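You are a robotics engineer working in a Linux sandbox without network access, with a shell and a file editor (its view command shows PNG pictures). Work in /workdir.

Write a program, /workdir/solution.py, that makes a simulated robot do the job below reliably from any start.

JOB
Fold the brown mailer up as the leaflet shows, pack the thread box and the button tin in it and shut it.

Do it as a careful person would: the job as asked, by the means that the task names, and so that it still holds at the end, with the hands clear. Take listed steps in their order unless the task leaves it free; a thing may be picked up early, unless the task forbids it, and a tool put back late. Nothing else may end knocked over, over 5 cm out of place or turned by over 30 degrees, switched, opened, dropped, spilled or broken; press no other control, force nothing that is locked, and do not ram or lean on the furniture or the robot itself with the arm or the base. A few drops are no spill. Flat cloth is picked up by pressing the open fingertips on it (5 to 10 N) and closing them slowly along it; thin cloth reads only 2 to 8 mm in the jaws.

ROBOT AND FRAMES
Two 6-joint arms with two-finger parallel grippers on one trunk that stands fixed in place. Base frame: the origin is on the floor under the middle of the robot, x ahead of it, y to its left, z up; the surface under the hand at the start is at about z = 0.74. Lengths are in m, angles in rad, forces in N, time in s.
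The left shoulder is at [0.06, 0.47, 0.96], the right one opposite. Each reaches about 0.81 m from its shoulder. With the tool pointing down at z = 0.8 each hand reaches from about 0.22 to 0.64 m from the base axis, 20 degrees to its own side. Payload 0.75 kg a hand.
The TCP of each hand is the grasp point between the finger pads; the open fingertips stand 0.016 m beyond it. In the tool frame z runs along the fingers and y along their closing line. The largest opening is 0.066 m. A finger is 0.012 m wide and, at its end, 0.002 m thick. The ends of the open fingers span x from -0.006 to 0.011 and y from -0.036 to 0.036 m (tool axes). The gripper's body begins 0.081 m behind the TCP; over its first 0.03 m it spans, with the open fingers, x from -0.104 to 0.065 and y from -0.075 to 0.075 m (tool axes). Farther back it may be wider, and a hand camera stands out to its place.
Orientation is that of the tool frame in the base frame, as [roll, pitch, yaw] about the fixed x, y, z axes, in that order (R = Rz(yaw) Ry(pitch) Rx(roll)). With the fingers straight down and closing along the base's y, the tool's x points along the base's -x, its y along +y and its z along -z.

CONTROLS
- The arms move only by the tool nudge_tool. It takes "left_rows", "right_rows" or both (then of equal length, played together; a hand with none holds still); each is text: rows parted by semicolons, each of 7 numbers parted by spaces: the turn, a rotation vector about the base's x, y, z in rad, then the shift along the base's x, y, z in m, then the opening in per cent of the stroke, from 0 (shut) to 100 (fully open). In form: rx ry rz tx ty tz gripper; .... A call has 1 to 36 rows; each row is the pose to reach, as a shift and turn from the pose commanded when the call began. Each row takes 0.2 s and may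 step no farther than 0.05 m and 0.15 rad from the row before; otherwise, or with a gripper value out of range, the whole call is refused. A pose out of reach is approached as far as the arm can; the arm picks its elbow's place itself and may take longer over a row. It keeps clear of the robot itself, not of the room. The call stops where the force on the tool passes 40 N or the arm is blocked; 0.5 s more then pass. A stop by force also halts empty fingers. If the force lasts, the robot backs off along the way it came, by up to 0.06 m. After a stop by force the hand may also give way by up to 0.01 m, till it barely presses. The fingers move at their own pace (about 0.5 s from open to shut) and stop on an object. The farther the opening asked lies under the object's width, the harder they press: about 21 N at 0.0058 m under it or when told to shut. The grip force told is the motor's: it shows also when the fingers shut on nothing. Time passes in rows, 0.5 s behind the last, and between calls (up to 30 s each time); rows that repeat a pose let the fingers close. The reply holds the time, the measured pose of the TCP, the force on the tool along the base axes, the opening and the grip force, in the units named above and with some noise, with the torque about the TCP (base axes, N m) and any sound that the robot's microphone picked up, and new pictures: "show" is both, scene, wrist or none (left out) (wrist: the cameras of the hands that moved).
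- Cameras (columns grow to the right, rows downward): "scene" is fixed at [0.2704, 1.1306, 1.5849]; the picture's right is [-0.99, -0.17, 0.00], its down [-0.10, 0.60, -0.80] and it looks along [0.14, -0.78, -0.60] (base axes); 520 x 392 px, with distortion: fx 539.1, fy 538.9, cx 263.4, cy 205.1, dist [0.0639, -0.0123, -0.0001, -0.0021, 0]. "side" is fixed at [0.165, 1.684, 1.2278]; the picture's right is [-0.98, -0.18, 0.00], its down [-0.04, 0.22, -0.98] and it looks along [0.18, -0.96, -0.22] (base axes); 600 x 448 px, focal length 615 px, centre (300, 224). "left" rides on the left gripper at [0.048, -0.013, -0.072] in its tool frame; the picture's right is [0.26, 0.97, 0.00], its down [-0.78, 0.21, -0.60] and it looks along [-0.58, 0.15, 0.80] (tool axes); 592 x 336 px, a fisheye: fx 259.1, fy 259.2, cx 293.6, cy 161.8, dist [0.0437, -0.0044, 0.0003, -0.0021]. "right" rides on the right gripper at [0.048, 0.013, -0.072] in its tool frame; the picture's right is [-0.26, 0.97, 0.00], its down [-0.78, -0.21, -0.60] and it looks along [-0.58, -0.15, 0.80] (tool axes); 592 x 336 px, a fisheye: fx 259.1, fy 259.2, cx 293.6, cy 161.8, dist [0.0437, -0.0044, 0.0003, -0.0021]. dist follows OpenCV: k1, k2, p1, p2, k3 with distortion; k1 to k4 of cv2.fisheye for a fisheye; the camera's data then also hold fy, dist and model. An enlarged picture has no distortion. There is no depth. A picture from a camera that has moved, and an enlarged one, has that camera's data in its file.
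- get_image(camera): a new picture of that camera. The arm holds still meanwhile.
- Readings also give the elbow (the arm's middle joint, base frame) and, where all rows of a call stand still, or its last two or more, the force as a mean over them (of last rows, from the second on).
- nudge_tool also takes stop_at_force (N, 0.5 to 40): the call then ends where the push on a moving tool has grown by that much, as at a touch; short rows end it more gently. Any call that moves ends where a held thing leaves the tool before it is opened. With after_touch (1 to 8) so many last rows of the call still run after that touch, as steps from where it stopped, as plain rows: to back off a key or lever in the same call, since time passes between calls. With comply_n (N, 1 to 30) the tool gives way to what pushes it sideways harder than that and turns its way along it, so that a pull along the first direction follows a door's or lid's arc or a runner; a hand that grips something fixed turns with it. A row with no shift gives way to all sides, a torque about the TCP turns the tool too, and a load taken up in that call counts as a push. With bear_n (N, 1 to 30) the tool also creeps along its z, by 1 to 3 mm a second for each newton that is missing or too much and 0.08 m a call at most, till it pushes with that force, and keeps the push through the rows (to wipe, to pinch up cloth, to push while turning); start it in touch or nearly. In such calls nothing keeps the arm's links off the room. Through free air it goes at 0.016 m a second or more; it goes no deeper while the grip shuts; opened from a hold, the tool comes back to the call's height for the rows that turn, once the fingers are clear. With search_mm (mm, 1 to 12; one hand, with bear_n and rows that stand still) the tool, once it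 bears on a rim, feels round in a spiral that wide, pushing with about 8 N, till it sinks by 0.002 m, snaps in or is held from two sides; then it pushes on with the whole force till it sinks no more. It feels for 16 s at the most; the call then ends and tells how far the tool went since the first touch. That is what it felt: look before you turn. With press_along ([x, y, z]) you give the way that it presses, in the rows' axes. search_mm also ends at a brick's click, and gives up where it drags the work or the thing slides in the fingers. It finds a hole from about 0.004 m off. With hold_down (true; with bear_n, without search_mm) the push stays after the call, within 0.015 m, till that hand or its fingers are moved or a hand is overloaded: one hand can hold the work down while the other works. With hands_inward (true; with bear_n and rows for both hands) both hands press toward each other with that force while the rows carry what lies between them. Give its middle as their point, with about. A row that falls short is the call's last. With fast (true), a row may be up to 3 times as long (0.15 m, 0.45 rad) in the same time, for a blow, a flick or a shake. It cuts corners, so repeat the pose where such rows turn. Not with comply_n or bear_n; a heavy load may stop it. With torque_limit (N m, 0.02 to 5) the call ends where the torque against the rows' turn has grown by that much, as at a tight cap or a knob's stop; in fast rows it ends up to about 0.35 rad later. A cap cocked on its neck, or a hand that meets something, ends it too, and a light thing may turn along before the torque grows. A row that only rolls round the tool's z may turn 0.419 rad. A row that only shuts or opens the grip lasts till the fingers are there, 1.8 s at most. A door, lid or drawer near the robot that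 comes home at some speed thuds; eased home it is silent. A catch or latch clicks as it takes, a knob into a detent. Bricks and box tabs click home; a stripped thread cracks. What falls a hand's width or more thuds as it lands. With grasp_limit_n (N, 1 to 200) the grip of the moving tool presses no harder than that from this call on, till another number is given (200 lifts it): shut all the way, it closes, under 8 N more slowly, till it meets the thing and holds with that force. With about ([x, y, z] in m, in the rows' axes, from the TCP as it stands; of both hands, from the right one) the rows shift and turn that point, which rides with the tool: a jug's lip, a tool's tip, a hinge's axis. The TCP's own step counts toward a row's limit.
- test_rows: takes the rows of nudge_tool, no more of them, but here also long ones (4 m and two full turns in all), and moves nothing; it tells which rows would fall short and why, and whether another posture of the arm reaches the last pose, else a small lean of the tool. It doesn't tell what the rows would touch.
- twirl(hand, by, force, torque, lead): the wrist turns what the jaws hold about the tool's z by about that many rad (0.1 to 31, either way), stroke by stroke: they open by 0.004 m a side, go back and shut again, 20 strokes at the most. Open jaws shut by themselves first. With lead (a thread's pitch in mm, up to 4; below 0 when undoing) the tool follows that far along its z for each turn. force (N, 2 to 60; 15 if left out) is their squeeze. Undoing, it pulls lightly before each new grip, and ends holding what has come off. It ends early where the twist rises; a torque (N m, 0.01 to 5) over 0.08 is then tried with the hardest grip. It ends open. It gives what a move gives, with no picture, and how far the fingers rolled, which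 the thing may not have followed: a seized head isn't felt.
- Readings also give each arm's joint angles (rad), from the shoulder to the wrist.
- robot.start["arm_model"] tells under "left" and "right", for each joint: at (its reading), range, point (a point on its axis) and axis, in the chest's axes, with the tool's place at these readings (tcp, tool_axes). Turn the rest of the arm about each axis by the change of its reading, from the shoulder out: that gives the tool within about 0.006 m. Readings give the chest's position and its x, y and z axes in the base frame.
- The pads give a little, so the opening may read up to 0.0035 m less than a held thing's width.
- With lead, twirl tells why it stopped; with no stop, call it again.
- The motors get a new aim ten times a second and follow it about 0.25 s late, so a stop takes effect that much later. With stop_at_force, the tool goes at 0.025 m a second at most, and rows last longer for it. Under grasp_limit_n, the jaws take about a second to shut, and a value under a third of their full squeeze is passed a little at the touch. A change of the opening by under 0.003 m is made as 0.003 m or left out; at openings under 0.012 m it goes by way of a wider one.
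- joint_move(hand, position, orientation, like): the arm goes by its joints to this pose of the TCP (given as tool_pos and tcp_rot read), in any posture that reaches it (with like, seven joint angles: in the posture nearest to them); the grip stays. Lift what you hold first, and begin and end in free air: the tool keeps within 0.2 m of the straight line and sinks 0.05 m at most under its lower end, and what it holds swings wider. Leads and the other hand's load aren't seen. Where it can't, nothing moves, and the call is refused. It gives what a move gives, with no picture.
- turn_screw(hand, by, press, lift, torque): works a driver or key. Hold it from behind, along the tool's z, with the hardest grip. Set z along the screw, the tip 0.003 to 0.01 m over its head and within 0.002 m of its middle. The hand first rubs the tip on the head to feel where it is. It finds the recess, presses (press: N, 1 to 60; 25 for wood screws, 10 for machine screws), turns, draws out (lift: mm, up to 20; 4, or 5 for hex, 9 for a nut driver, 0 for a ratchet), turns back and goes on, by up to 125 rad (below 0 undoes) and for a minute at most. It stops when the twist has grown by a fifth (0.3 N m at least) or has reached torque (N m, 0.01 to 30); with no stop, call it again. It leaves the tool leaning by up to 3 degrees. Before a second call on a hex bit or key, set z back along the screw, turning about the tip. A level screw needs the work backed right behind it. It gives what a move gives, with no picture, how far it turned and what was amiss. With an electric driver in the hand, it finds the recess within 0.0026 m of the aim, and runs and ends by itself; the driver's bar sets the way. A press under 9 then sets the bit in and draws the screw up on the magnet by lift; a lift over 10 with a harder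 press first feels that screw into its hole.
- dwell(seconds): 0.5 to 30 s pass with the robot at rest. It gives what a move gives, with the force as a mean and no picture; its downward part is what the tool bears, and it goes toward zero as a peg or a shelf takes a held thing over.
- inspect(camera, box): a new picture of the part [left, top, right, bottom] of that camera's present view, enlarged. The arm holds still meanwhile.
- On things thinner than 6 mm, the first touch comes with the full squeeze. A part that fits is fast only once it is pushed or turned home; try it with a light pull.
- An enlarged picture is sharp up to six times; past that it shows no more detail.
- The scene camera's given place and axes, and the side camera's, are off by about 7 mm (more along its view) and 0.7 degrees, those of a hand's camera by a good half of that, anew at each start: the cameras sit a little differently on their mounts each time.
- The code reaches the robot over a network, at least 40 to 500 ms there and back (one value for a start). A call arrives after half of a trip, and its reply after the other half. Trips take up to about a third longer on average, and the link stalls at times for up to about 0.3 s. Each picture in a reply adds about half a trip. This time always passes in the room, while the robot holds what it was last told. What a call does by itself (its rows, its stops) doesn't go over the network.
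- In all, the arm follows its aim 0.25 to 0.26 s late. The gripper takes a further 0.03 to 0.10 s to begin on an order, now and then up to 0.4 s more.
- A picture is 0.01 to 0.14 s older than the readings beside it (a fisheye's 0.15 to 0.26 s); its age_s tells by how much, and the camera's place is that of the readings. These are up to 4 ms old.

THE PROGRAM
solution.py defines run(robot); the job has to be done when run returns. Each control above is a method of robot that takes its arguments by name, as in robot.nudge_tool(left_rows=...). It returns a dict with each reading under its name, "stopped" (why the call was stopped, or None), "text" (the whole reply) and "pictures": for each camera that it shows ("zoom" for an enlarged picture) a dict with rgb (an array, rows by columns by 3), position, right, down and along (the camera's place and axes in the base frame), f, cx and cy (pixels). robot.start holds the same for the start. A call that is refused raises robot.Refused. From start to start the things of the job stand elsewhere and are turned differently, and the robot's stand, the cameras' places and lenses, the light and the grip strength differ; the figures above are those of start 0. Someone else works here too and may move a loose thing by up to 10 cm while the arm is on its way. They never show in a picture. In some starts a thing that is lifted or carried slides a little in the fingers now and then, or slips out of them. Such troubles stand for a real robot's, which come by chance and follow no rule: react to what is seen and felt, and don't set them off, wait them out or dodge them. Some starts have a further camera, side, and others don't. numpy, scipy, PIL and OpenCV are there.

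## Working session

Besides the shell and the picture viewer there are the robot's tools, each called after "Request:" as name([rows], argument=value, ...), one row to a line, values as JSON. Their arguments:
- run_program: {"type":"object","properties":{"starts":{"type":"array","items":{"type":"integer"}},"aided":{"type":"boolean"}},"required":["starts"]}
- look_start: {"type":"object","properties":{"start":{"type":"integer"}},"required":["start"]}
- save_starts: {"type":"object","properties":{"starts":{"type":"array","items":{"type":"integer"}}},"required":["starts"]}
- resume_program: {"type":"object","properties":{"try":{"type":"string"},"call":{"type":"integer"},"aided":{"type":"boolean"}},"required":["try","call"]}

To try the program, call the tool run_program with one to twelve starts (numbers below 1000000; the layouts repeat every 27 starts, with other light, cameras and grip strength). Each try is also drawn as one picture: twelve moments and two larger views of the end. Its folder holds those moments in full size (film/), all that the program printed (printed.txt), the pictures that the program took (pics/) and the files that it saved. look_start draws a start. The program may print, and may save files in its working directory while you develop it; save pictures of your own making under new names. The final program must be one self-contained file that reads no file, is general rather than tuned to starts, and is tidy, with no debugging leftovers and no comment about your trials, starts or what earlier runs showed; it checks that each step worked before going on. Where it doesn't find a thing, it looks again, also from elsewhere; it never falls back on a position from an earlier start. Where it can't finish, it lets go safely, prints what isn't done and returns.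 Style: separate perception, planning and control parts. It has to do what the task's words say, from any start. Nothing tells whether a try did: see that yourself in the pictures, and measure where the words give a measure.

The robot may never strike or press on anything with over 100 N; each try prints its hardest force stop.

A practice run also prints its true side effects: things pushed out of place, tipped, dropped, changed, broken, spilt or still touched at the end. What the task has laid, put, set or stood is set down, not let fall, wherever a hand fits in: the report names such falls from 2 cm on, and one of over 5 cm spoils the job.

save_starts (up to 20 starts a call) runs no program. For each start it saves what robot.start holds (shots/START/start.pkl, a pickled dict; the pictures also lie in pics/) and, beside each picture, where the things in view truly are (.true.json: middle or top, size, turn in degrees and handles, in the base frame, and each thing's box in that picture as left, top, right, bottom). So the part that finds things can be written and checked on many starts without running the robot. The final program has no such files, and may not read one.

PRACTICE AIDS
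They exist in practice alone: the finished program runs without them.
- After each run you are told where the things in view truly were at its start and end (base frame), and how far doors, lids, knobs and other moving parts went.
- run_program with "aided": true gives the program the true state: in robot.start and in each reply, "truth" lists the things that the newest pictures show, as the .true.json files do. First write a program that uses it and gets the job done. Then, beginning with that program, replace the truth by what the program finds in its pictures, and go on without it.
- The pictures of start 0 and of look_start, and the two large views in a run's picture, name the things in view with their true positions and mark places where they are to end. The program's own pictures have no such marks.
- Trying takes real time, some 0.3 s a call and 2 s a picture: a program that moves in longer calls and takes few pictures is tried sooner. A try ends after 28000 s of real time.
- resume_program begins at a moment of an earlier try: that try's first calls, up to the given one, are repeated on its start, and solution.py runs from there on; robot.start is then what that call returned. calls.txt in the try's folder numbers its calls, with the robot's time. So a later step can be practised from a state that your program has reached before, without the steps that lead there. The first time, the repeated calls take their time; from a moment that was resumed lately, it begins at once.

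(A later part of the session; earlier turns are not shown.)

View /workdir/v/scenes0.png

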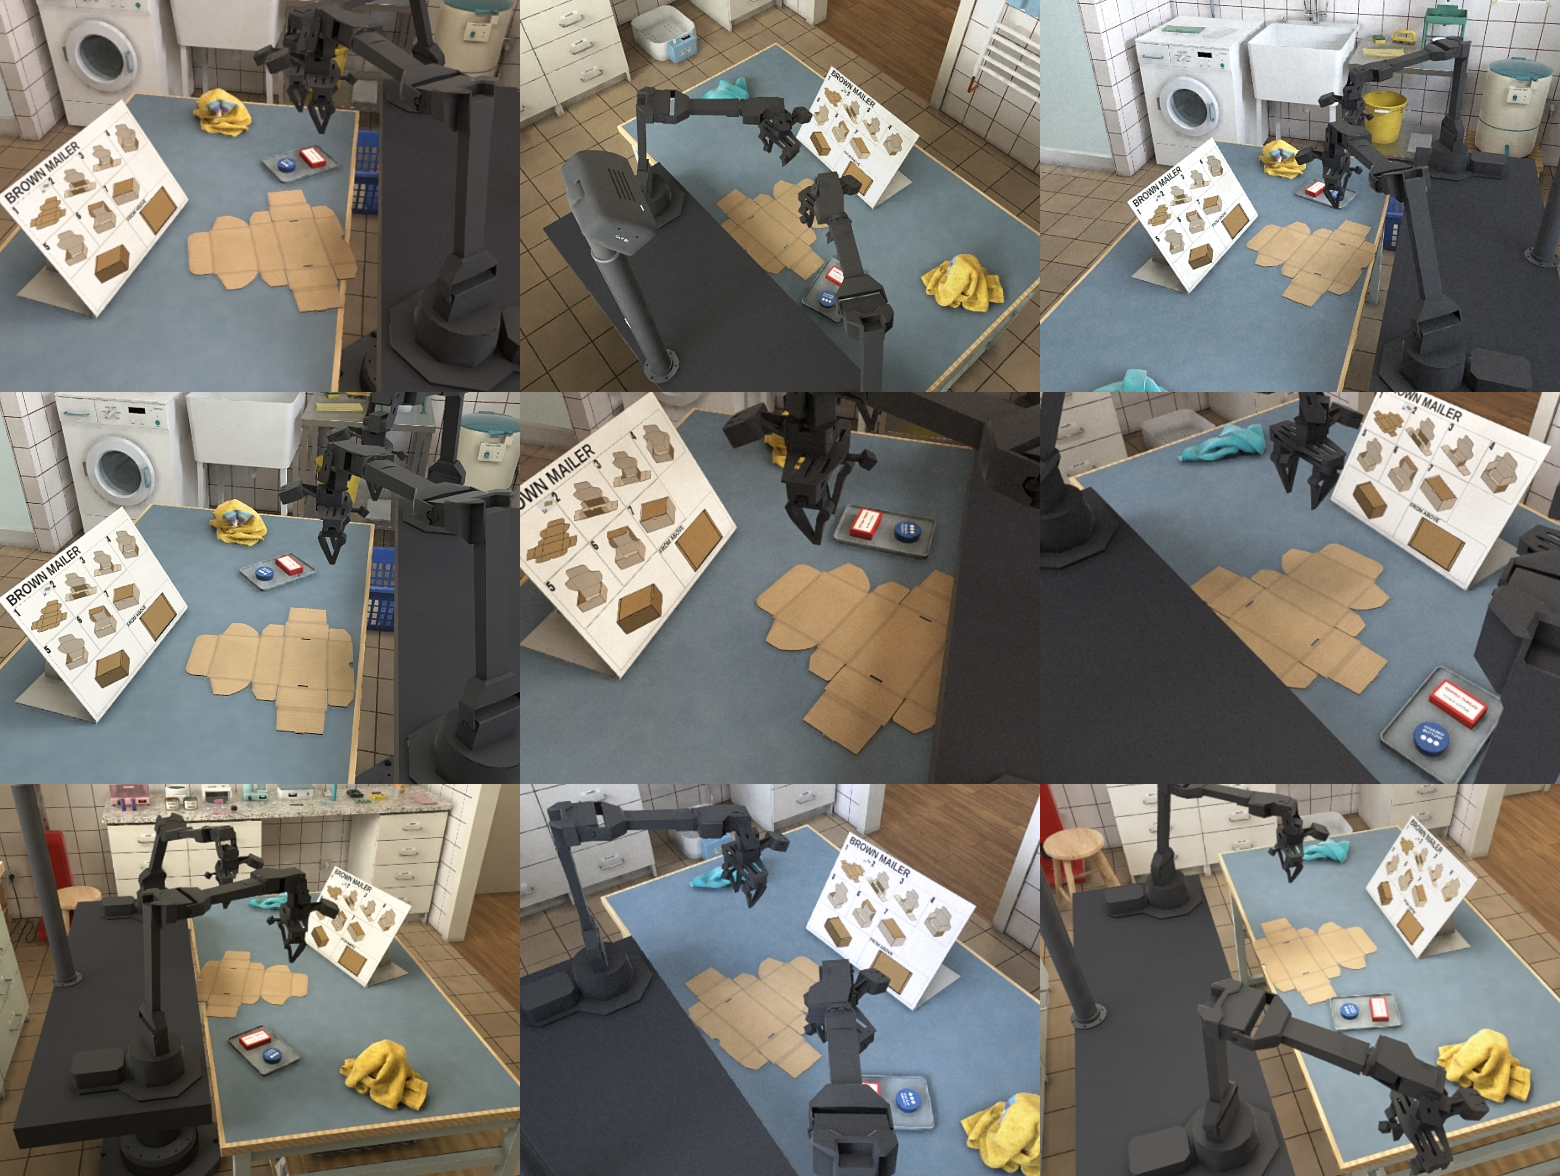

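```bash
cd /workdir; ls runs/003_start0 runs/003_start0/*; cat runs/003_start0/calls.txt
```

```text
runs/003_start0/calls.txt
runs/003_start0/film.png
runs/003_start0/printed.txt
runs/003_start0/solution.py

runs/003_start0:
calls.txt
film
film.png
pics
printed.txt
solution.py

runs/003_start0/film:
00_0s.png
01_0s.png
02_0s.png
03_2s.png
04_2s.png
05_2s.png
06_2s.png
07_2s.png
08_2s.png
09_3s.png
10_3s.png
11_3s.png

runs/003_start0/pics:
000_left.json
000_left.png
000_right.json
000_right.png
000_scene.json
000_scene.png
000_side.json
000_side.png
001_zoom.json
001_zoom.png
002_zoom.json
002_zoom.png
003_zoom.json
003_zoom.png
004_zoom.json
004_zoom.png
005_left.json
005_left.png
005_scene.json
005_scene.png
006_zoom.json
006_zoom.png
007_zoom.json
007_zoom.png
1 0.1 s inspect
2 0.3 s inspect
3 0.6 s inspect
4 0.8 s inspect
5 2.3 s nudge_tool
6 2.7 s inspect
7 2.9 s inspect
```

View /workdir/runs/003_start0/pics/006_zoom.png

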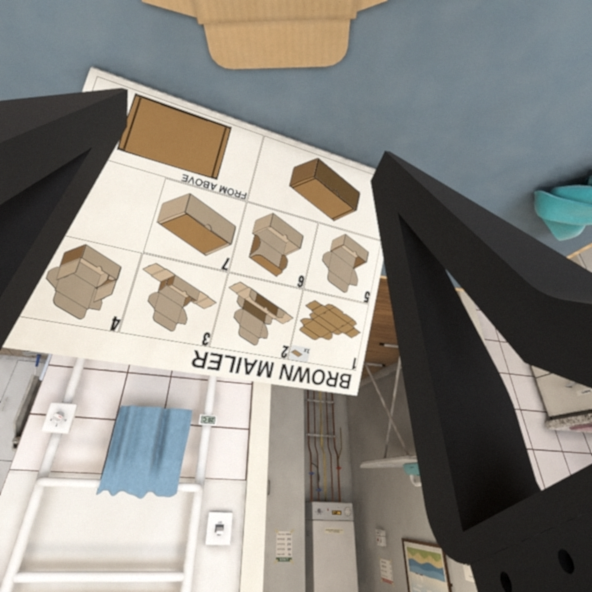

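View /workdir/runs/003_start0/pics/002_zoom.png

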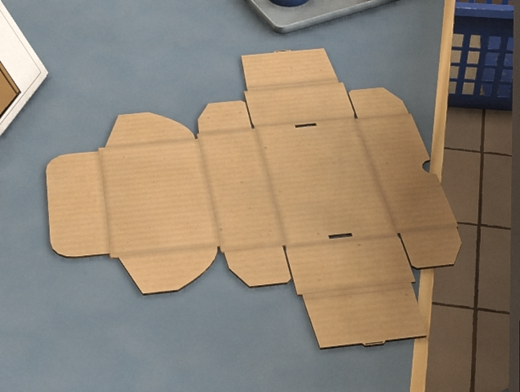

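View /workdir/runs/003_start0/pics/001_zoom.png

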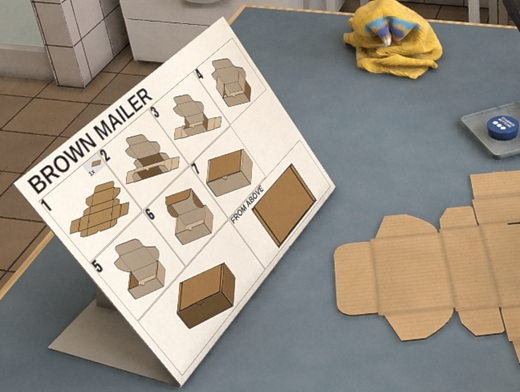

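```bash
cd /workdir; cat > solution.py <<'E'
import numpy as np
def run(robot):
    rows=[]
    for i in range(1,8):
        a=i/7
        rows.append(f"0 {-0.75*a} 0 {0.22*a} {0.12*a} {-0.0*a} 100")
    r = robot.nudge_tool(left_rows=";".join(rows), show="both")
    cam=r["pictures"]["left"]
    for x0 in (190,270,350):
        for y0 in (30,110,190):
            robot.inspect(camera="left", box=[x0-30, y0-10, x0+70, y0+90])
    for b in ([0,110,100,210],[50,100,150,200],[20,190,120,290],[90,160,190,260]):
        robot.inspect(camera="scene", box=b)
E
```

```text
(no output)
```

Request:
run_program(starts=[0])

```text
start 0: the program ran to its end; ended at 6 s after 14 calls; force stops 0; side effects: none; picture: runs/004_start0/film.png
truly, at the start (base frame, m): brown mailer middle [0.354, 0.161, 0.741], turned -71.0 degrees; thread box middle [0.363, -0.202, 0.753], turned 123.0 degrees; brown mailer inside top [0.357, 0.162, 0.743], turned -71.0 degrees; button tin middle [0.431, -0.151, 0.752], turned 137.0 degrees; goods tray middle [0.395, -0.178, 0.746], turned 127.0 degrees; brown mailer right inner wall middle [0.412, -0.012, 0.741], turned to -0.0 degrees (shut 90.0, open 0.0); brown mailer right wall top middle [0.402, 0.018, 0.741], turned to -0.0 degrees (shut 90.0, open 0.0); brown mailer right outer wall middle [0.391, 0.049, 0.741], turned to -0.0 degrees (shut 90.0, open 0.0); brown mailer right front ear middle [0.313, 0.034, 0.741], turned to -0.0 degrees (shut 90.0, open 0.0); brown mailer right back ear middle [0.463, 0.085, 0.741], turned to 0.0 degrees (shut 90.0, open 0.0); brown mailer front wall middle [0.277, 0.135, 0.741], turned to 0.0 degrees (shut 90.0, open 0.0); brown mailer back wall middle [0.43, 0.187, 0.741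], turned to -0.0 degrees (shut 90.0, open 0.0); brown mailer left front ear middle [0.244, 0.237, 0.741], turned to -0.0 degrees (shut 90.0, open 0.0); brown mailer left outer wall middle [0.316, 0.273, 0.741], turned to -0.0 degrees (shut 90.0, open 0.0); brown mailer left back ear middle [0.394, 0.288, 0.741], turned to 0.0 degrees (shut 90.0, open 0.0); brown mailer left wall top middle [0.305, 0.304, 0.741], turned to -0.0 degrees (shut 90.0, open 0.0)
truly, at the end (base frame, m): brown mailer middle [0.354, 0.161, 0.741], turned -71.0 degrees; thread box middle [0.363, -0.202, 0.753], turned 123.0 degrees; brown mailer inside top [0.357, 0.162, 0.743], turned -71.0 degrees; button tin middle [0.431, -0.151, 0.752], turned 137.0 degrees; goods tray middle [0.395, -0.178, 0.746], turned 127.0 degrees; brown mailer right inner wall middle [0.412, -0.012, 0.741], turned to -0.0 degrees (shut 90.0, open 0.0); brown mailer right wall top middle [0.402, 0.018, 0.741], turned to -0.0 degrees (shut 90.0, open 0.0); brown mailer right outer wall middle [0.391, 0.049, 0.741], turned to -0.0 degrees (shut 90.0, open 0.0); brown mailer right front ear middle [0.313, 0.034, 0.741], turned to -0.0 degrees (shut 90.0, open 0.0); brown mailer right back ear middle [0.463, 0.085, 0.741], turned to 0.0 degrees (shut 90.0, open 0.0); brown mailer tuck flap middle [0.577, 0.237, 0.741], turned to -0.0 degrees (shut 90.0, open 0.0); brown mailer lid middle [0.506, 0.213, 0.741], turned to -0.0 degrees (shut 90.0, open 0.0); brown mailer left lid wing middle [0.474, 0.306, 0.741], turned to 0.0 degrees (shut 90.0, open 0.0); mailer leaflet middle [0.79, 0.238, 0.873], turned -99.0 degrees; brown mailer back wall middle [0.43, 0.187, 0.741], turned to -0.0 degrees (shut 90.0, open 0.0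); brown mailer right lid wing middle [0.537, 0.119, 0.741], turned to 0.0 degrees (shut 90.0, open 0.0)
truly, parts that move: brown mailer right inner wall turns from 90 (shut) to 0 (open) degrees: -0 at the start, -0 to -0 on the way, -0 at the end; brown mailer right wall top turns from 90 (shut) to 0 (open) degrees: -0 at the start, -0 to -0 on the way, -0 at the end; brown mailer right outer wall turns from 90 (shut) to 0 (open) degrees: -0 at the start, -0 to -0 on the way, -0 at the end; brown mailer right front ear turns from 90 (shut) to 0 (open) degrees: -0 at the start, -0 to -0 on the way, -0 at the end; brown mailer right back ear turns from 90 (shut) to 0 (open) degrees: 0 at the start, 0 to 0 on the way, 0 at the end; brown mailer front wall turns from 90 (shut) to 0 (open) degrees: 0 at the start, 0 to 0 on the way, 0 at the end; brown mailer back wall turns from 90 (shut) to 0 (open) degrees: -0 at the start, -0 to -0 on the way, -0 at the end; brown mailer left front ear turns from 90 (shut) to 0 (open) degrees: -0 at the start, -0 to -0 on the way, -0 at the end
```

```bash
cd /workdir; python3 -c "
from PIL import Image
import glob
fs=sorted(glob.glob('runs/004_start0/pics/*zoom.png'))
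print(fs,[Image.open(f).size for f in fs])
W=Image.new('RGB',(500*3,500*3))
for i,f in enumerate(fs[:9]):
    W.paste(Image.open(f).resize((500,500)),(500*(i//3),500*(i%3)))
W.rotate(180).save('v/a.png')
"
```

```text
['runs/004_start0/pics/002_zoom.png', 'runs/004_start0/pics/003_zoom.png', 'runs/004_start0/pics/004_zoom.png', 'runs/004_start0/pics/005_zoom.png', 'runs/004_start0/pics/006_zoom.png', 'runs/004_start0/pics/007_zoom.png', 'runs/004_start0/pics/008_zoom.png', 'runs/004_start0/pics/009_zoom.png', 'runs/004_start0/pics/010_zoom.png', 'runs/004_start0/pics/011_zoom.png', 'runs/004_start0/pics/012_zoom.png', 'runs/004_start0/pics/013_zoom.png', 'runs/004_start0/pics/014_zoom.png'] [(592, 592), (592, 592), (592, 592), (592, 592), (592, 592), (592, 592), (592, 592), (592, 592), (592, 592), (520, 392), (520, 392), (520, 392), (520, 392)]
```

View /workdir/v/a.png

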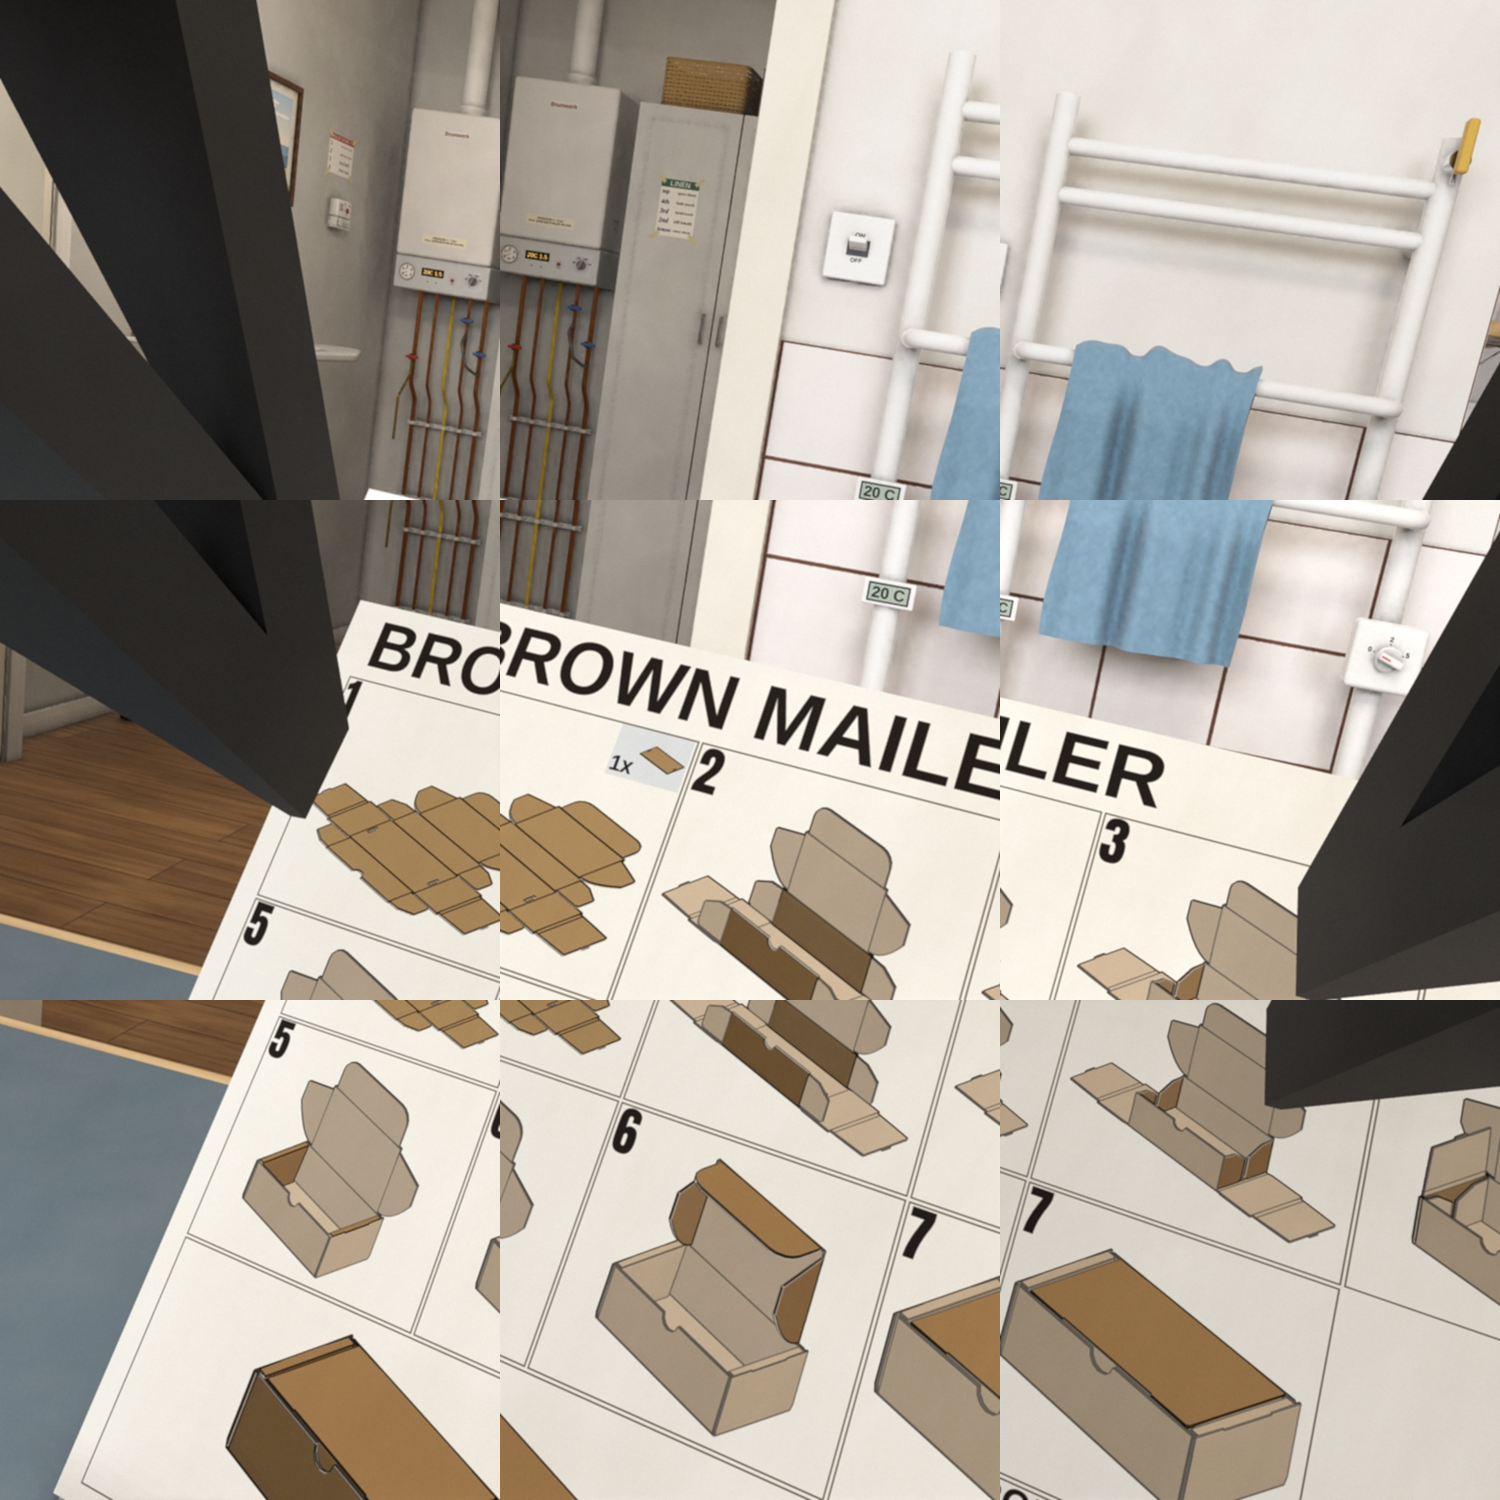

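```bash
cd /workdir; pip list 2>/dev/null | head -50; which gcc g++ cc; cat > geo.py <<'E'
import json,glob,pickle,numpy as np,collections
acc=collections.defaultdict(list)
for s in range(27):
    th={}
    for f in glob.glob(f'shots/{s}/pics/*.true.json'):
        for t in json.load(open(f))['things']:
            th[t['name']]=t
    m=th['brown mailer']; c=np.array(m['centre'])
    # refine yaw
    a=np.radians(m['yaw']+90)
    for pair,off in ((('brown mailer right inner wall','brown mailer left inner wall'),-np.pi/2),(('brown mailer right wall top','brown mailer left wall top'),-np.pi/2)):
        if pair[0] in th and pair[1] in th:
            d=np.array(th[pair[1]]['centre'])-th[pair[0]]['centre']; a=np.arctan2(d[1],d[0])+off; break
    R=np.array([[np.cos(a),np.sin(a),0],[-np.sin(a),np.cos(a),0],[0,0,1]])
    for k,t in th.items():
        if k.startswith('brown mailer '):
            for key in ('centre','pivot','handles','top'):
                if key in t: acc[k[13:],key].append(R@(np.array(t[key]).reshape(-1)-c))
    d=pickle.load(open(f'shots/{s}/start.pkl','rb'))
    print(s,'yaw %.0f'%np.degrees(a),c[:2],np.round(d['left_tool_pos'],2),np.round(d['right_tool_pos'],2),np.round(d['pictures']['scene']['position'],2),'side' in d['pictures'],d['chest position'][2],d['arm_model']['left']['point'][1],th.get('mailer leaflet',{}).get('centre'),th.get('mailer leaflet',{}).get('size'))
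for k in sorted(acc): print(k,len(acc[k]),np.round(np.mean(acc[k],0)*1000,1)[:2],np.round(np.std(acc[k],0)*1000,1)[:2])
E
python3 geo.py
```

```text
0 yaw 19 [0.354 0.161] [0.32 0.14 1.06] [ 0.4  -0.12  0.97] [0.27 1.13 1.58] True 0.96 [0.06, 0.47, 0.0] None None
1 yaw 4 [0.313 0.189] [0.39 0.24 1.02] [ 0.28 -0.07  1.07] [-0.31 -0.59  2.22] True 0.96 [0.06, 0.47, 0.0] None None
2 yaw -14 [0.368 0.034] [0.35 0.06 0.98] [ 0.37 -0.27  1.  ] [0.11 1.3  1.74] True 0.96 [0.06, 0.47, 0.0] None None
3 yaw 5 [0.373 0.159] [0.33 0.12 1.02] [ 0.27 -0.09  1.07] [0.27 1.11 1.56] True 0.9598 [0.06, 0.47, 0.0] None None
4 yaw -21 [0.24  0.123] [0.38 0.18 1.01] [ 0.38 -0.18  0.99] [0.25 0.74 1.41] True 0.9601 [0.06, 0.47, 0.0] None None
5 yaw 12 [0.3   0.077] [0.4  0.12 0.96] [ 0.45 -0.33  0.98] [-0.11 -0.5   1.49] True 0.96 [0.06, 0.47, 0.0] None None
6 yaw -15 [0.298 0.063] [0.29 0.03 1.05] [ 0.42 -0.31  1.05] [ 0.13 -1.51  1.71] True 0.9599 [0.06, 0.47, 0.0] None None
7 yaw 11 [0.328 0.25 ] [0.41 0.39 1.01] [ 0.34 -0.08  0.98] [-0.07 -0.53  1.79] True 0.96 [0.06, 0.47, 0.0] None None
8 yaw 5 [0.404 0.17 ] [0.4  0.24 1.02] [ 0.35 -0.68  1.  ] [ 0.03 -1.1   1.88] True 0.96 [0.06, 0.47, 0.0] None None
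9 yaw -17 [0.309 0.093] [0.34 0.1  1.03] [ 0.41 -0.32  1.04] [0.41 0.7  1.42] True 0.9601 [0.06, 0.47, 0.0] None None
10 yaw 18 [0.298 0.212] [0.36 0.21 0.99] [ 0.28 -0.08  1.06] [ 0.09 -0.59  1.82] True 0.9601 [0.06, 0.47, 0.0] None None
11 yaw 14 [0.342 0.087] [0.32 0.14 1.03] [ 0.35 -0.22  0.98] [ 0.18 -0.7   1.86] True 0.9599 [0.06, 0.47, 0.0] None None
12 yaw 15 [0.401 0.162] [0.38 0.17 0.97] [ 0.27 -0.09  1.08] [ 0.32 -0.66  1.46] True 0.9599 [0.06, 0.47, 0.0] None None
13 yaw 21 [0.349 0.144] [0.44 0.26 0.97] [ 0.39 -0.16  0.98] [-0.02 -0.28  1.62] True 0.9599 [0.06, 0.47, 0.0] None None
14 yaw 18 [0.296 0.182] [0.44 0.27 0.98] [ 0.34 -0.09  0.98] [ 0.13 -0.66  1.89] True 0.9599 [0.06, 0.47, 0.0] None None
15 yaw -12 [0.375 0.049] [0.39 0.13 0.97] [ 0.36 -0.22  1.04] [-0.21 -0.39  1.87] True 0.9602 [0.06, 0.47, 0.0] None None
16 yaw -26 [0.349 0.145] [0.36 0.22 1.07] [ 0.33 -0.12  0.98] [0.17 0.78 1.41] True 0.9601 [0.06, 0.47, 0.0] None None
17 yaw 9 [ 0.356 -0.011] [0.35 0.06 0.99] [ 0.36 -0.33  0.99] [-0.01 -0.36  1.64] True 0.9601 [0.06, 0.47, 0.0] None None
18 yaw 14 [0.372 0.097] [0.35 0.07 1.02] [ 0.35 -0.23  1.01] [-0.03 -0.34  1.62] True 0.9599 [0.06, 0.47, 0.0] None None
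19 yaw -8 [0.311 0.051] [0.35 0.05 0.98] [ 0.37 -0.26  1.  ] [ 0.05 -0.53  1.63] True 0.96 [0.06, 0.47, 0.0] None None
20 yaw 10 [0.335 0.095] [0.34 0.1  1.01] [ 0.37 -0.25  1.07] [0.36 0.69 1.5 ] True 0.9599 [0.06, 0.47, 0.0] None None
21 yaw -6 [0.354 0.165] [0.32 0.14 0.99] [ 0.34 -0.11  1.03] [0.32 0.82 1.46] True 0.9601 [0.06, 0.47, 0.0] None None
22 yaw -3 [0.286 0.148] [0.39 0.15 0.98] [ 0.31 -0.16  1.07] [0.22 0.74 1.41] True 0.96 [0.06, 0.47, 0.0] None None
23 yaw -12 [0.25  0.172] [0.33 0.26 1.05] [ 0.28 -0.08  1.06] [0.28 0.81 1.41] True 0.9601 [0.06, 0.47, 0.0] None None
24 yaw 19 [0.353 0.152] [0.4  0.23 1.02] [ 0.28 -0.06  1.07] [0.12 1.16 1.51] True 0.9601 [0.06, 0.47, 0.0] None None
25 yaw 6 [0.31  0.174] [0.39 0.22 1.03] [ 0.28 -0.08  1.06] [ 0.14 -0.66  1.35] True 0.96 [0.06, 0.47, 0.0] None None
26 yaw 18 [0.393 0.046] [0.34 0.11 0.98] [ 0.44 -0.3   1.  ] [ 0.26 -0.53  1.61] True 0.96 [0.06, 0.47, 0.0] None None
('back wall', 'centre') 27 [81.2  0.3] [0.4 0.6]
('back wall', 'pivot') 27 [51.4  0.1] [0.4 0.5]
('front wall', 'centre') 22 [-80.7  -0.1] [0.4 0.4]
('front wall', 'pivot') 22 [-51.6  -0.1] [0.5 0.5]
('inside', 'top') 27 [4. 0.] [0.3 0.5]
('left back ear', 'centre') 26 [ 79.3 107.6] [0.7 0.6]
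('left back ear', 'handles') 26 [ 75.6 124.5] [0.7 0.5]
('left back ear', 'pivot') 26 [81.6 85. ] [0.6 0.6]
('left front ear', 'centre') 20 [-79.6 107.2] [0.6 0.4]
('left front ear', 'handles') 20 [-75.9 124.2] [0.5 0.4]
('left front ear', 'pivot') 20 [-81.8  84.6] [0.4 0.5]
('left inner wall', 'centre') 16 [ -0.4 182.9] [0.9 0.3]
('left inner wall', 'handles') 16 [ -0.5 204.3] [1.  0.4]
('left inner wall', 'pivot') 16 [ -0.3 154.2] [0.8 0.5]
('left lid wing', 'centre') 17 [160.4  99. ] [0.6 1. ]
('left lid wing', 'handles') 17 [170.5 119.6] [0.7 0.9]
('left lid wing', 'pivot') 17 [158.6  77.6] [0.6 1. ]
('left outer wall', 'centre') 26 [ -0.2 118. ] [0.6 0.5]
('left outer wall', 'pivot') 26 [-0.  88.3] [0.5 0.4]
('left wall top', 'centre') 24 [ -0.2 150.9] [0.7 0.4]
('left wall top', 'pivot') 24 [-1.000e-01  1.473e+02] [0.7 0.4]
('lid', 'centre') 21 [160.5   0.3] [0.3 0.9]
('lid', 'pivot') 21 [110.4   0.2] [0.3 0.7]
('right back ear', 'centre') 21 [  79.7 -107.1] [0.6 0.7]
('right back ear', 'handles') 21 [  75.9 -124.3] [0.6 0.6]
('right back ear', 'pivot') 21 [ 81.8 -84.7] [0.4 0.7]
('right front ear', 'centre') 17 [ -79.5 -107.5] [0.4 0.4]
('right front ear', 'handles') 17 [ -75.7 -124.3] [0.4 0.5]
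('right front ear', 'pivot') 17 [-81.8 -84.9] [0.5 0.4]
('right inner wall', 'centre') 16 [   0.2 -182.7] [0.6 0.4]
('right inner wall', 'handles') 16 [ 2.000e-01 -2.041e+02] [0.8 0.4]
('right inner wall', 'pivot') 16 [   0.2 -154.2] [0.5 0.4]
('right lid wing', 'centre') 10 [161.1 -97.7] [0.6 1. ]
('right lid wing', 'handles') 10 [ 171.3 -118.2] [0.7 1. ]
('right lid wing', 'pivot') 10 [159.1 -76.1] [0.3 1. ]
('right outer wall', 'centre') 20 [ 1.000e-01 -1.181e+02] [0.5 0.4]
('right outer wall', 'pivot') 20 [  0.1 -88.2] [0.5 0.5]
('right wall top', 'centre') 17 [ 1.00e-01 -1.51e+02] [0.5 0.3]
('right wall top', 'pivot') 17 [   0.2 -147.1] [0.6 0.4]
('tuck flap', 'centre') 8 [236.3   0.9] [0.4 1.1]
('tuck flap', 'handles') 8 [254.4   1.2] [0.4 1.2]
('tuck flap', 'pivot') 8 [210.2   1.2] [0.2 0.9]which: no gcc in (/usr/local/sbin:/usr/local/bin:/usr/sbin:/usr/bin:/sbin:/bin)
which: no g++ in (/usr/local/sbin:/usr/local/bin:/usr/sbin:/usr/bin:/sbin:/bin)
which: no cc in (/usr/local/sbin:/usr/local/bin:/usr/sbin:/usr/bin:/sbin:/bin)
```

```bash
cd /workdir; cat > tools.py <<'E'
import json,glob,pickle,numpy as np,cv2
from PIL import Image
def load(path):
    c=json.load(open(path[:-4]+'.json')); c['rgb']=np.array(Image.open(path).convert('RGB')); return c
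def project(c,P):
    P=np.asarray(P,float); R=np.array([c['right'],c['down'],c['along']]); q=(P-np.array(c['position']))@R.T
    fx=c['f']; fy=c.get('fy',fx); m=c.get('model'); d=c.get('dist')
    if m=='fisheye':
        r=np.hypot(q[...,0],q[...,1]); th=np.arctan2(r,q[...,2]); t2=th*th
        s=th*(1+t2*(d[0]+t2*(d[1]+t2*(d[2]+t2*d[3]))))/np.maximum(r,1e-9); x=q[...,0]*s; y=q[...,1]*s
    else:
        x=q[...,0]/q[...,2]; y=q[...,1]/q[...,2]
        if m=='radial':
            r2=x*x+y*y; k=1+r2*(d[0]+r2*(d[1]+r2*d[4])); x,y=x*k+2*d[2]*x*y+d[3]*(r2+2*x*x),y*k+d[2]*(r2+2*y*y)+2*d[3]*x*y
    return np.stack([fx*x+c['cx'],fy*y+c['cy']],-1)
def rectify(c,o,yaw,z,ur,vr,res):
    u=np.arange(ur[1],ur[0],-res); v=np.arange(vr[1],vr[0],-res); U,V=np.meshgrid(u,v,indexing='ij')
    P=np.stack([o[0]+U*np.cos(yaw)-V*np.sin(yaw),o[1]+U*np.sin(yaw)+V*np.cos(yaw),np.full_like(U,z)],-1)
    p=project(c,P).astype(np.float32); return cv2.remap(c['rgb'],p[...,0],p[...,1],cv2.INTER_CUBIC)
def sheet(files,out,cols,w=None):
    ims=[Image.open(f) if isinstance(f,str) else Image.fromarray(f) for f in files]
    if w: ims=[i.resize((w,int(i.height*w/i.width)),Image.LANCZOS) for i in ims]
    W=max(i.width for i in ims); H=max(i.height for i in ims); rows=(len(ims)+cols-1)//cols
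    S=Image.new('RGB',(W*cols,H*rows))
    for k,i in enumerate(ims): S.paste(i,(W*(k%cols),H*(k//cols)))
    S.save(out)
E
python3 -c "
from tools import *
sheet([f'shots/{s}/pics/000_side.png' for s in (1,4,5,8,12,23)],'v/a.png',3,520)
"
cat > solution.py <<'E'
import numpy as np
def project(c,P):
    P=np.asarray(P,float); R=np.array([c['right'],c['down'],c['along']]); q=(P-np.array(c['position']))@R.T
    return np.array([c['f']*q[0]/q[2]+c['cx'],c['f']*q[1]/q[2]+c['cy']])
def zoom(robot,cam,P,h):
    p=project(robot.start['pictures'][cam],P)
    return robot.inspect(camera=cam,box=[int(p[0]-h*1.33),int(p[1]-h),int(p[0]+h*1.33),int(p[1]+h)])
def run(robot):
    r=robot.start
    # look at the blank
    rows=[f"0 {0.55*a} 0 {0.06*a} {0.0*a} {-0.0*a} 100" for a in np.linspace(0,1,7)[1:]]
    r = robot.nudge_tool(left_rows=";".join(rows), show="wrist")
    robot.inspect(camera="left", box=[130,0,466,336])
    rows=[f"0 {-0.55*a} 0 {0.0*a} {0.25*a} {-0.15*a} 100" for a in np.linspace(0,1,9)[1:]]
    r = robot.nudge_tool(left_rows=";".join(rows))
    for op in (100,0):
        r = robot.nudge_tool(left_rows=f"0 0 0 0 0 0 {op}",show="wrist")
        print(r['text'])
        zoom(robot,'side',np.array(r['left_tool_pos'])+[0,0,.07],55)
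        zoom(robot,'side',np.array(r['left_tool_pos'])+[0,0,.02],25)
    rows=[f"0 0 {-1.57*a} 0 0 0 0" for a in np.linspace(0,1,13)[1:]]
    r = robot.nudge_tool(left_rows=";".join(rows))
    for op in (0,100):
        r = robot.nudge_tool(left_rows=f"0 0 0 0 0 0 {op}")
        print(r['text'])
        zoom(robot,'side',np.array(r['left_tool_pos'])+[0,0,.07],55)
        zoom(robot,'side',np.array(r['left_tool_pos'])+[0,0,.02],25)
E
```

```text
(no output)
```

Request:
run_program(starts=[0])

```text
start 0: the program ran to its end; ended at 14 s after 16 calls; force stops 0; side effects: none; picture: runs/005_start0/film.png
truly, at the start (base frame, m): brown mailer middle [0.354, 0.161, 0.741], turned -71.0 degrees; thread box middle [0.363, -0.202, 0.753], turned 123.0 degrees; brown mailer inside top [0.357, 0.162, 0.743], turned -71.0 degrees; button tin middle [0.431, -0.151, 0.752], turned 137.0 degrees; goods tray middle [0.395, -0.178, 0.746], turned 127.0 degrees; brown mailer right inner wall middle [0.412, -0.012, 0.741], turned to -0.0 degrees (shut 90.0, open 0.0); brown mailer right wall top middle [0.402, 0.018, 0.741], turned to -0.0 degrees (shut 90.0, open 0.0); brown mailer right outer wall middle [0.391, 0.049, 0.741], turned to -0.0 degrees (shut 90.0, open 0.0); brown mailer right front ear middle [0.313, 0.034, 0.741], turned to -0.0 degrees (shut 90.0, open 0.0); brown mailer right back ear middle [0.463, 0.085, 0.741], turned to 0.0 degrees (shut 90.0, open 0.0); brown mailer front wall middle [0.277, 0.135, 0.741], turned to 0.0 degrees (shut 90.0, open 0.0); brown mailer back wall middle [0.43, 0.187, 0.741], turned to -0.0 degrees (shut 90.0, open 0.0); brown mailer left front ear middle [0.244, 0.237, 0.741], turned to -0.0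 degrees (shut 90.0, open 0.0); brown mailer left outer wall middle [0.316, 0.273, 0.741], turned to -0.0 degrees (shut 90.0, open 0.0); brown mailer left back ear middle [0.394, 0.288, 0.741], turned to 0.0 degrees (shut 90.0, open 0.0); brown mailer left wall top middle [0.305, 0.304, 0.741], turned to -0.0 degrees (shut 90.0, open 0.0)
truly, at the end (base frame, m): brown mailer middle [0.354, 0.161, 0.741], turned -71.0 degrees; thread box middle [0.363, -0.202, 0.753], turned 123.0 degrees; brown mailer inside top [0.357, 0.162, 0.743], turned -71.0 degrees; button tin middle [0.431, -0.151, 0.752], turned 137.0 degrees; brown mailer left inner wall middle [0.295, 0.334, 0.741], turned to -0.0 degrees (shut 90.0, open 0.0); brown mailer left back ear middle [0.394, 0.288, 0.741], turned to 0.0 degrees (shut 90.0, open 0.0); brown mailer left wall top middle [0.305, 0.304, 0.741], turned to -0.0 degrees (shut 90.0, open 0.0); brown mailer left outer wall middle [0.316, 0.273, 0.741], turned to -0.0 degrees (shut 90.0, open 0.0); brown mailer left lid wing middle [0.474, 0.306, 0.741], turned to 0.0 degrees (shut 90.0, open 0.0); goods tray middle [0.395, -0.178, 0.746], turned 127.0 degrees; brown mailer right inner wall middle [0.412, -0.012, 0.741], turned to -0.0 degrees (shut 90.0, open 0.0); brown mailer left front ear middle [0.244, 0.237, 0.741], turned to -0.0 degrees (shut 90.0, open 0.0); brown mailer right wall top middle [0.402, 0.018, 0.741], turned to -0.0 degrees (shut 90.0, open 0.0); brown mailer back wall middle [0.43, 0.187, 0.741], turned to -0.0 degrees (shut 90.0, open 0.0); brown mailer lid middle [0.506, 0.213, 0.741], turned to -0.0 degrees (shut 90.0, open 0.0); brown mailer right outer wall middle [0.391, 0.049, 0.741], turned to -0.0 degrees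 (shut 90.0, open 0.0)
truly, parts that move: brown mailer right inner wall turns from 90 (shut) to 0 (open) degrees: -0 at the start, -0 to -0 on the way, -0 at the end; brown mailer right wall top turns from 90 (shut) to 0 (open) degrees: -0 at the start, -0 to -0 on the way, -0 at the end; brown mailer right outer wall turns from 90 (shut) to 0 (open) degrees: -0 at the start, -0 to -0 on the way, -0 at the end; brown mailer right front ear turns from 90 (shut) to 0 (open) degrees: -0 at the start, -0 to -0 on the way, -0 at the end; brown mailer right back ear turns from 90 (shut) to 0 (open) degrees: 0 at the start, 0 to 0 on the way, 0 at the end; brown mailer front wall turns from 90 (shut) to 0 (open) degrees: 0 at the start, 0 to 0 on the way, 0 at the end; brown mailer back wall turns from 90 (shut) to 0 (open) degrees: -0 at the start, -0 to -0 on the way, -0 at the end; brown mailer left front ear turns from 90 (shut) to 0 (open) degrees: -0 at the start, -0 to -0 on the way, -0 at the end
122]
left_tcp_rot: [-3.14, 0.075, 3.138]
left_ft_force: [4.2, -1.3, -3.4]
left_mean force: [6.78, -2.15, -1.62]
left_torque: [-0.01, -0.2, 0.02]
left_gripper_width: 0.0
left_grip_force: 14.7
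left_joint angles: [0.264, -0.051, 0.0, 2.15, -0.021, 0.97, 0.272]
left_elbow: [0.1029, 0.4581, 1.263]
right_tool_pos: [0.3979, -0.1217, 0.9663]
right_tcp_rot: [-3.131, -0.012, -3.138]
right_ft_force: [-2.0, -1.7, -1.7]
right_mean force: [-1.47, -1.72, -0.99]
right_torque: [0.01, -0.05, -0.03]
right_gripper_width: 0.066
right_grip_force: 0.1
right_joint angles: [0.799, 0.478, 0.0, 1.204, 0.002, 1.478, 0.794]
right_elbow: [0.1929, -0.3329, 1.1991]
left joints allow a turn about the tool's z of: [3.316, -2.793]
chest position: [-0.0, 0.0001, 0.96]
chest axes: [[1.0, 0.0, 0.0], [0.0, 1.0, 0.0], [0.0, 0.0, 1.0]]
t: 11.6
left_tool_pos: [0.3688, 0.3904, 0.914]
left_tcp_rot: [-3.121, 0.089, 1.571]
left_ft_force: [-7.6, 1.6, -1.9]
left_mean force: [-7.34, 0.86, -1.6]
left_torque: [0.08, -0.23, 0.02]
left_gripper_width: 0.0
left_grip_force: 15.1
left_joint angles: [0.195, -0.005, 0.0, 2.091, 0.105, 1.063, -1.429]
left_elbow: [0.1171, 0.4591, 1.26]
right_tool_pos: [0.398, -0.1217, 0.9665]
right_tcp_rot: [-3.131, -0.012, -3.138]
right_ft_force: [-1.6, -1.7, -0.6]
right_mean force: [-1.36, -1.24, -0.22]
right_torque: [0.05, -0.06, -0.02]
right_gripper_width: 0.066
right_grip_force: 0.0
right_joint angles: [0.799, 0.478, 0.0, 1.203, 0.003, 1.478, 0.794]
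right_elbow: [0.1929, -0.3329, 1.1991]
left joints allow a turn about the tool's z of: [1.571, -4.363]
chest position: [-0.0, 0.0001, 0.96]
chest axes: [[1.0, 0.0, 0.0], [0.0, 1.0, 0.0], [0.0, 0.0, 1.0]]
t: 13.4
left_tool_pos: [0.3696, 0.3905, 0.9143]
left_tcp_rot: [-3.124, 0.09, 1.569]
left_ft_force: [-0.9, -0.7, 1.2]
left_mean force: [-2.88, 0.81, 0.7]
left_torque: [0.14, 0.23, -0.04]
left_gripper_width: 0.066
left_grip_force: 0.1
left_joint angles: [0.195, -0.005, 0.0, 2.089, 0.105, 1.059, -1.431]
left_elbow: [0.1171, 0.4591, 1.26]
right_tool_pos: [0.398, -0.1221, 0.9665]
right_tcp_rot: [-3.13, -0.012, -3.138]
right_ft_force: [-2.3, -3.1, -1.8]
right_mean force: [-1.91, -2.04, -1.4]
right_torque: [0.26, -0.16, 0.0]
right_gripper_width: 0.066
right_grip_force: 0.0
right_joint angles: [0.799, 0.478, 0.0, 1.203, 0.002, 1.48, 0.794]
right_elbow: [0.1929, -0.3329, 1.1991]
left joints allow a turn about the tool's z of: [1.571, -4.363]
chest position: [-0.0, 0.0001, 0.96]
chest axes: [[1.0, 0.0, 0.0], [0.0, 1.0, 0.0], [0.0, 0.0, 1.0]]
```

View /workdir/v/a.png

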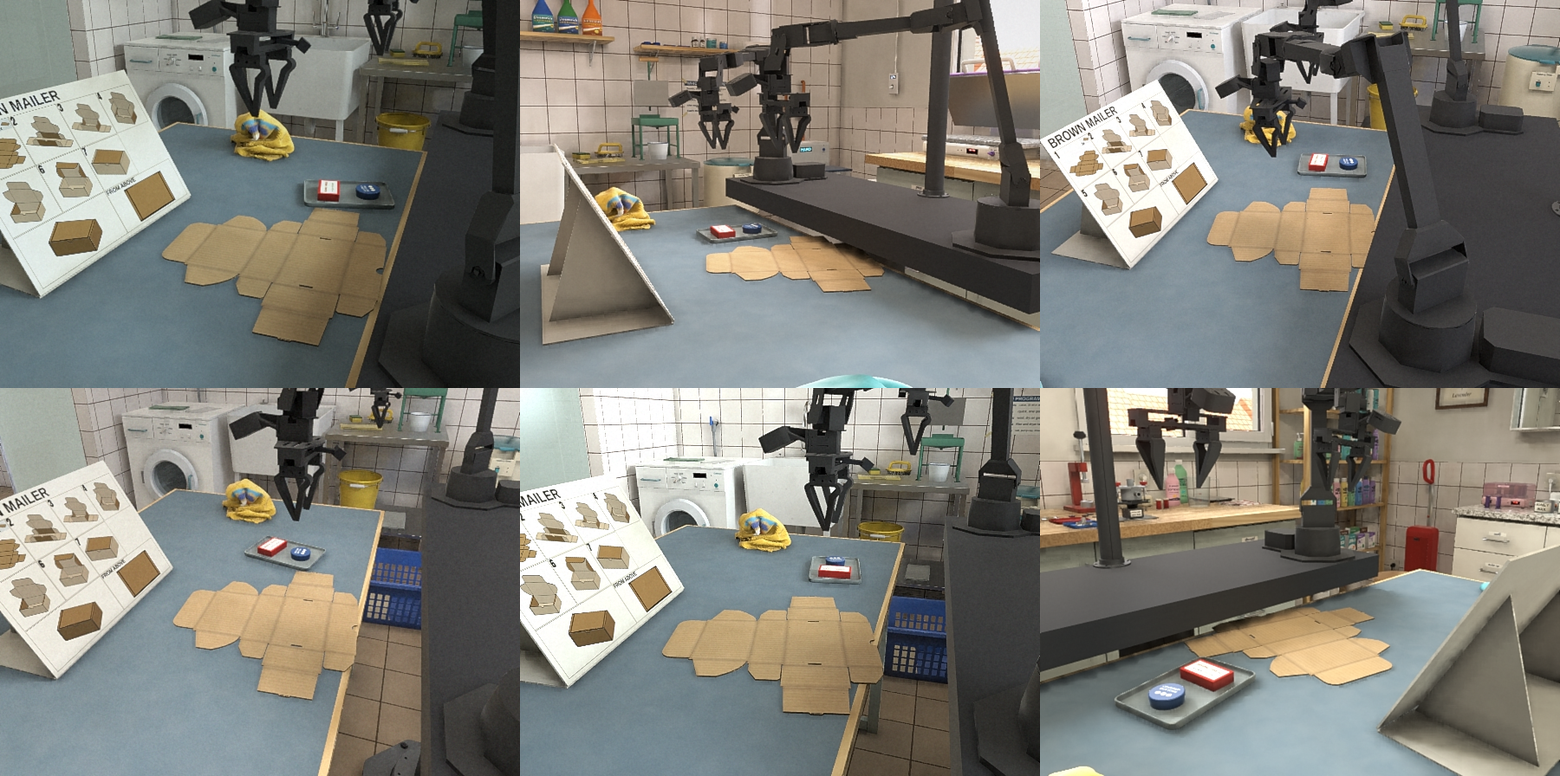

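```bash
cd /workdir; ls runs/005_start0/pics/*.png; python3 -c "
from tools import *
fs=sorted(glob.glob('runs/005_start0/pics/*zoom.png'))
sheet([fs[i] for i in (1,3,5,7,2,4,6,8)],'v/a.png',4,480)
sheet([fs[0]]+sorted(glob.glob('runs/005_start0/pics/*left.png'))[1:],'v/b.png',2)
"
```

```text
runs/005_start0/pics/000_left.png
runs/005_start0/pics/000_right.png
runs/005_start0/pics/000_scene.png
runs/005_start0/pics/000_side.png
runs/005_start0/pics/001_left.png
runs/005_start0/pics/002_zoom.png
runs/005_start0/pics/004_left.png
runs/005_start0/pics/006_zoom.png
runs/005_start0/pics/007_zoom.png
runs/005_start0/pics/008_left.png
runs/005_start0/pics/009_zoom.png
runs/005_start0/pics/010_zoom.png
runs/005_start0/pics/014_zoom.png
runs/005_start0/pics/015_zoom.png
runs/005_start0/pics/017_zoom.png
runs/005_start0/pics/018_zoom.png
```

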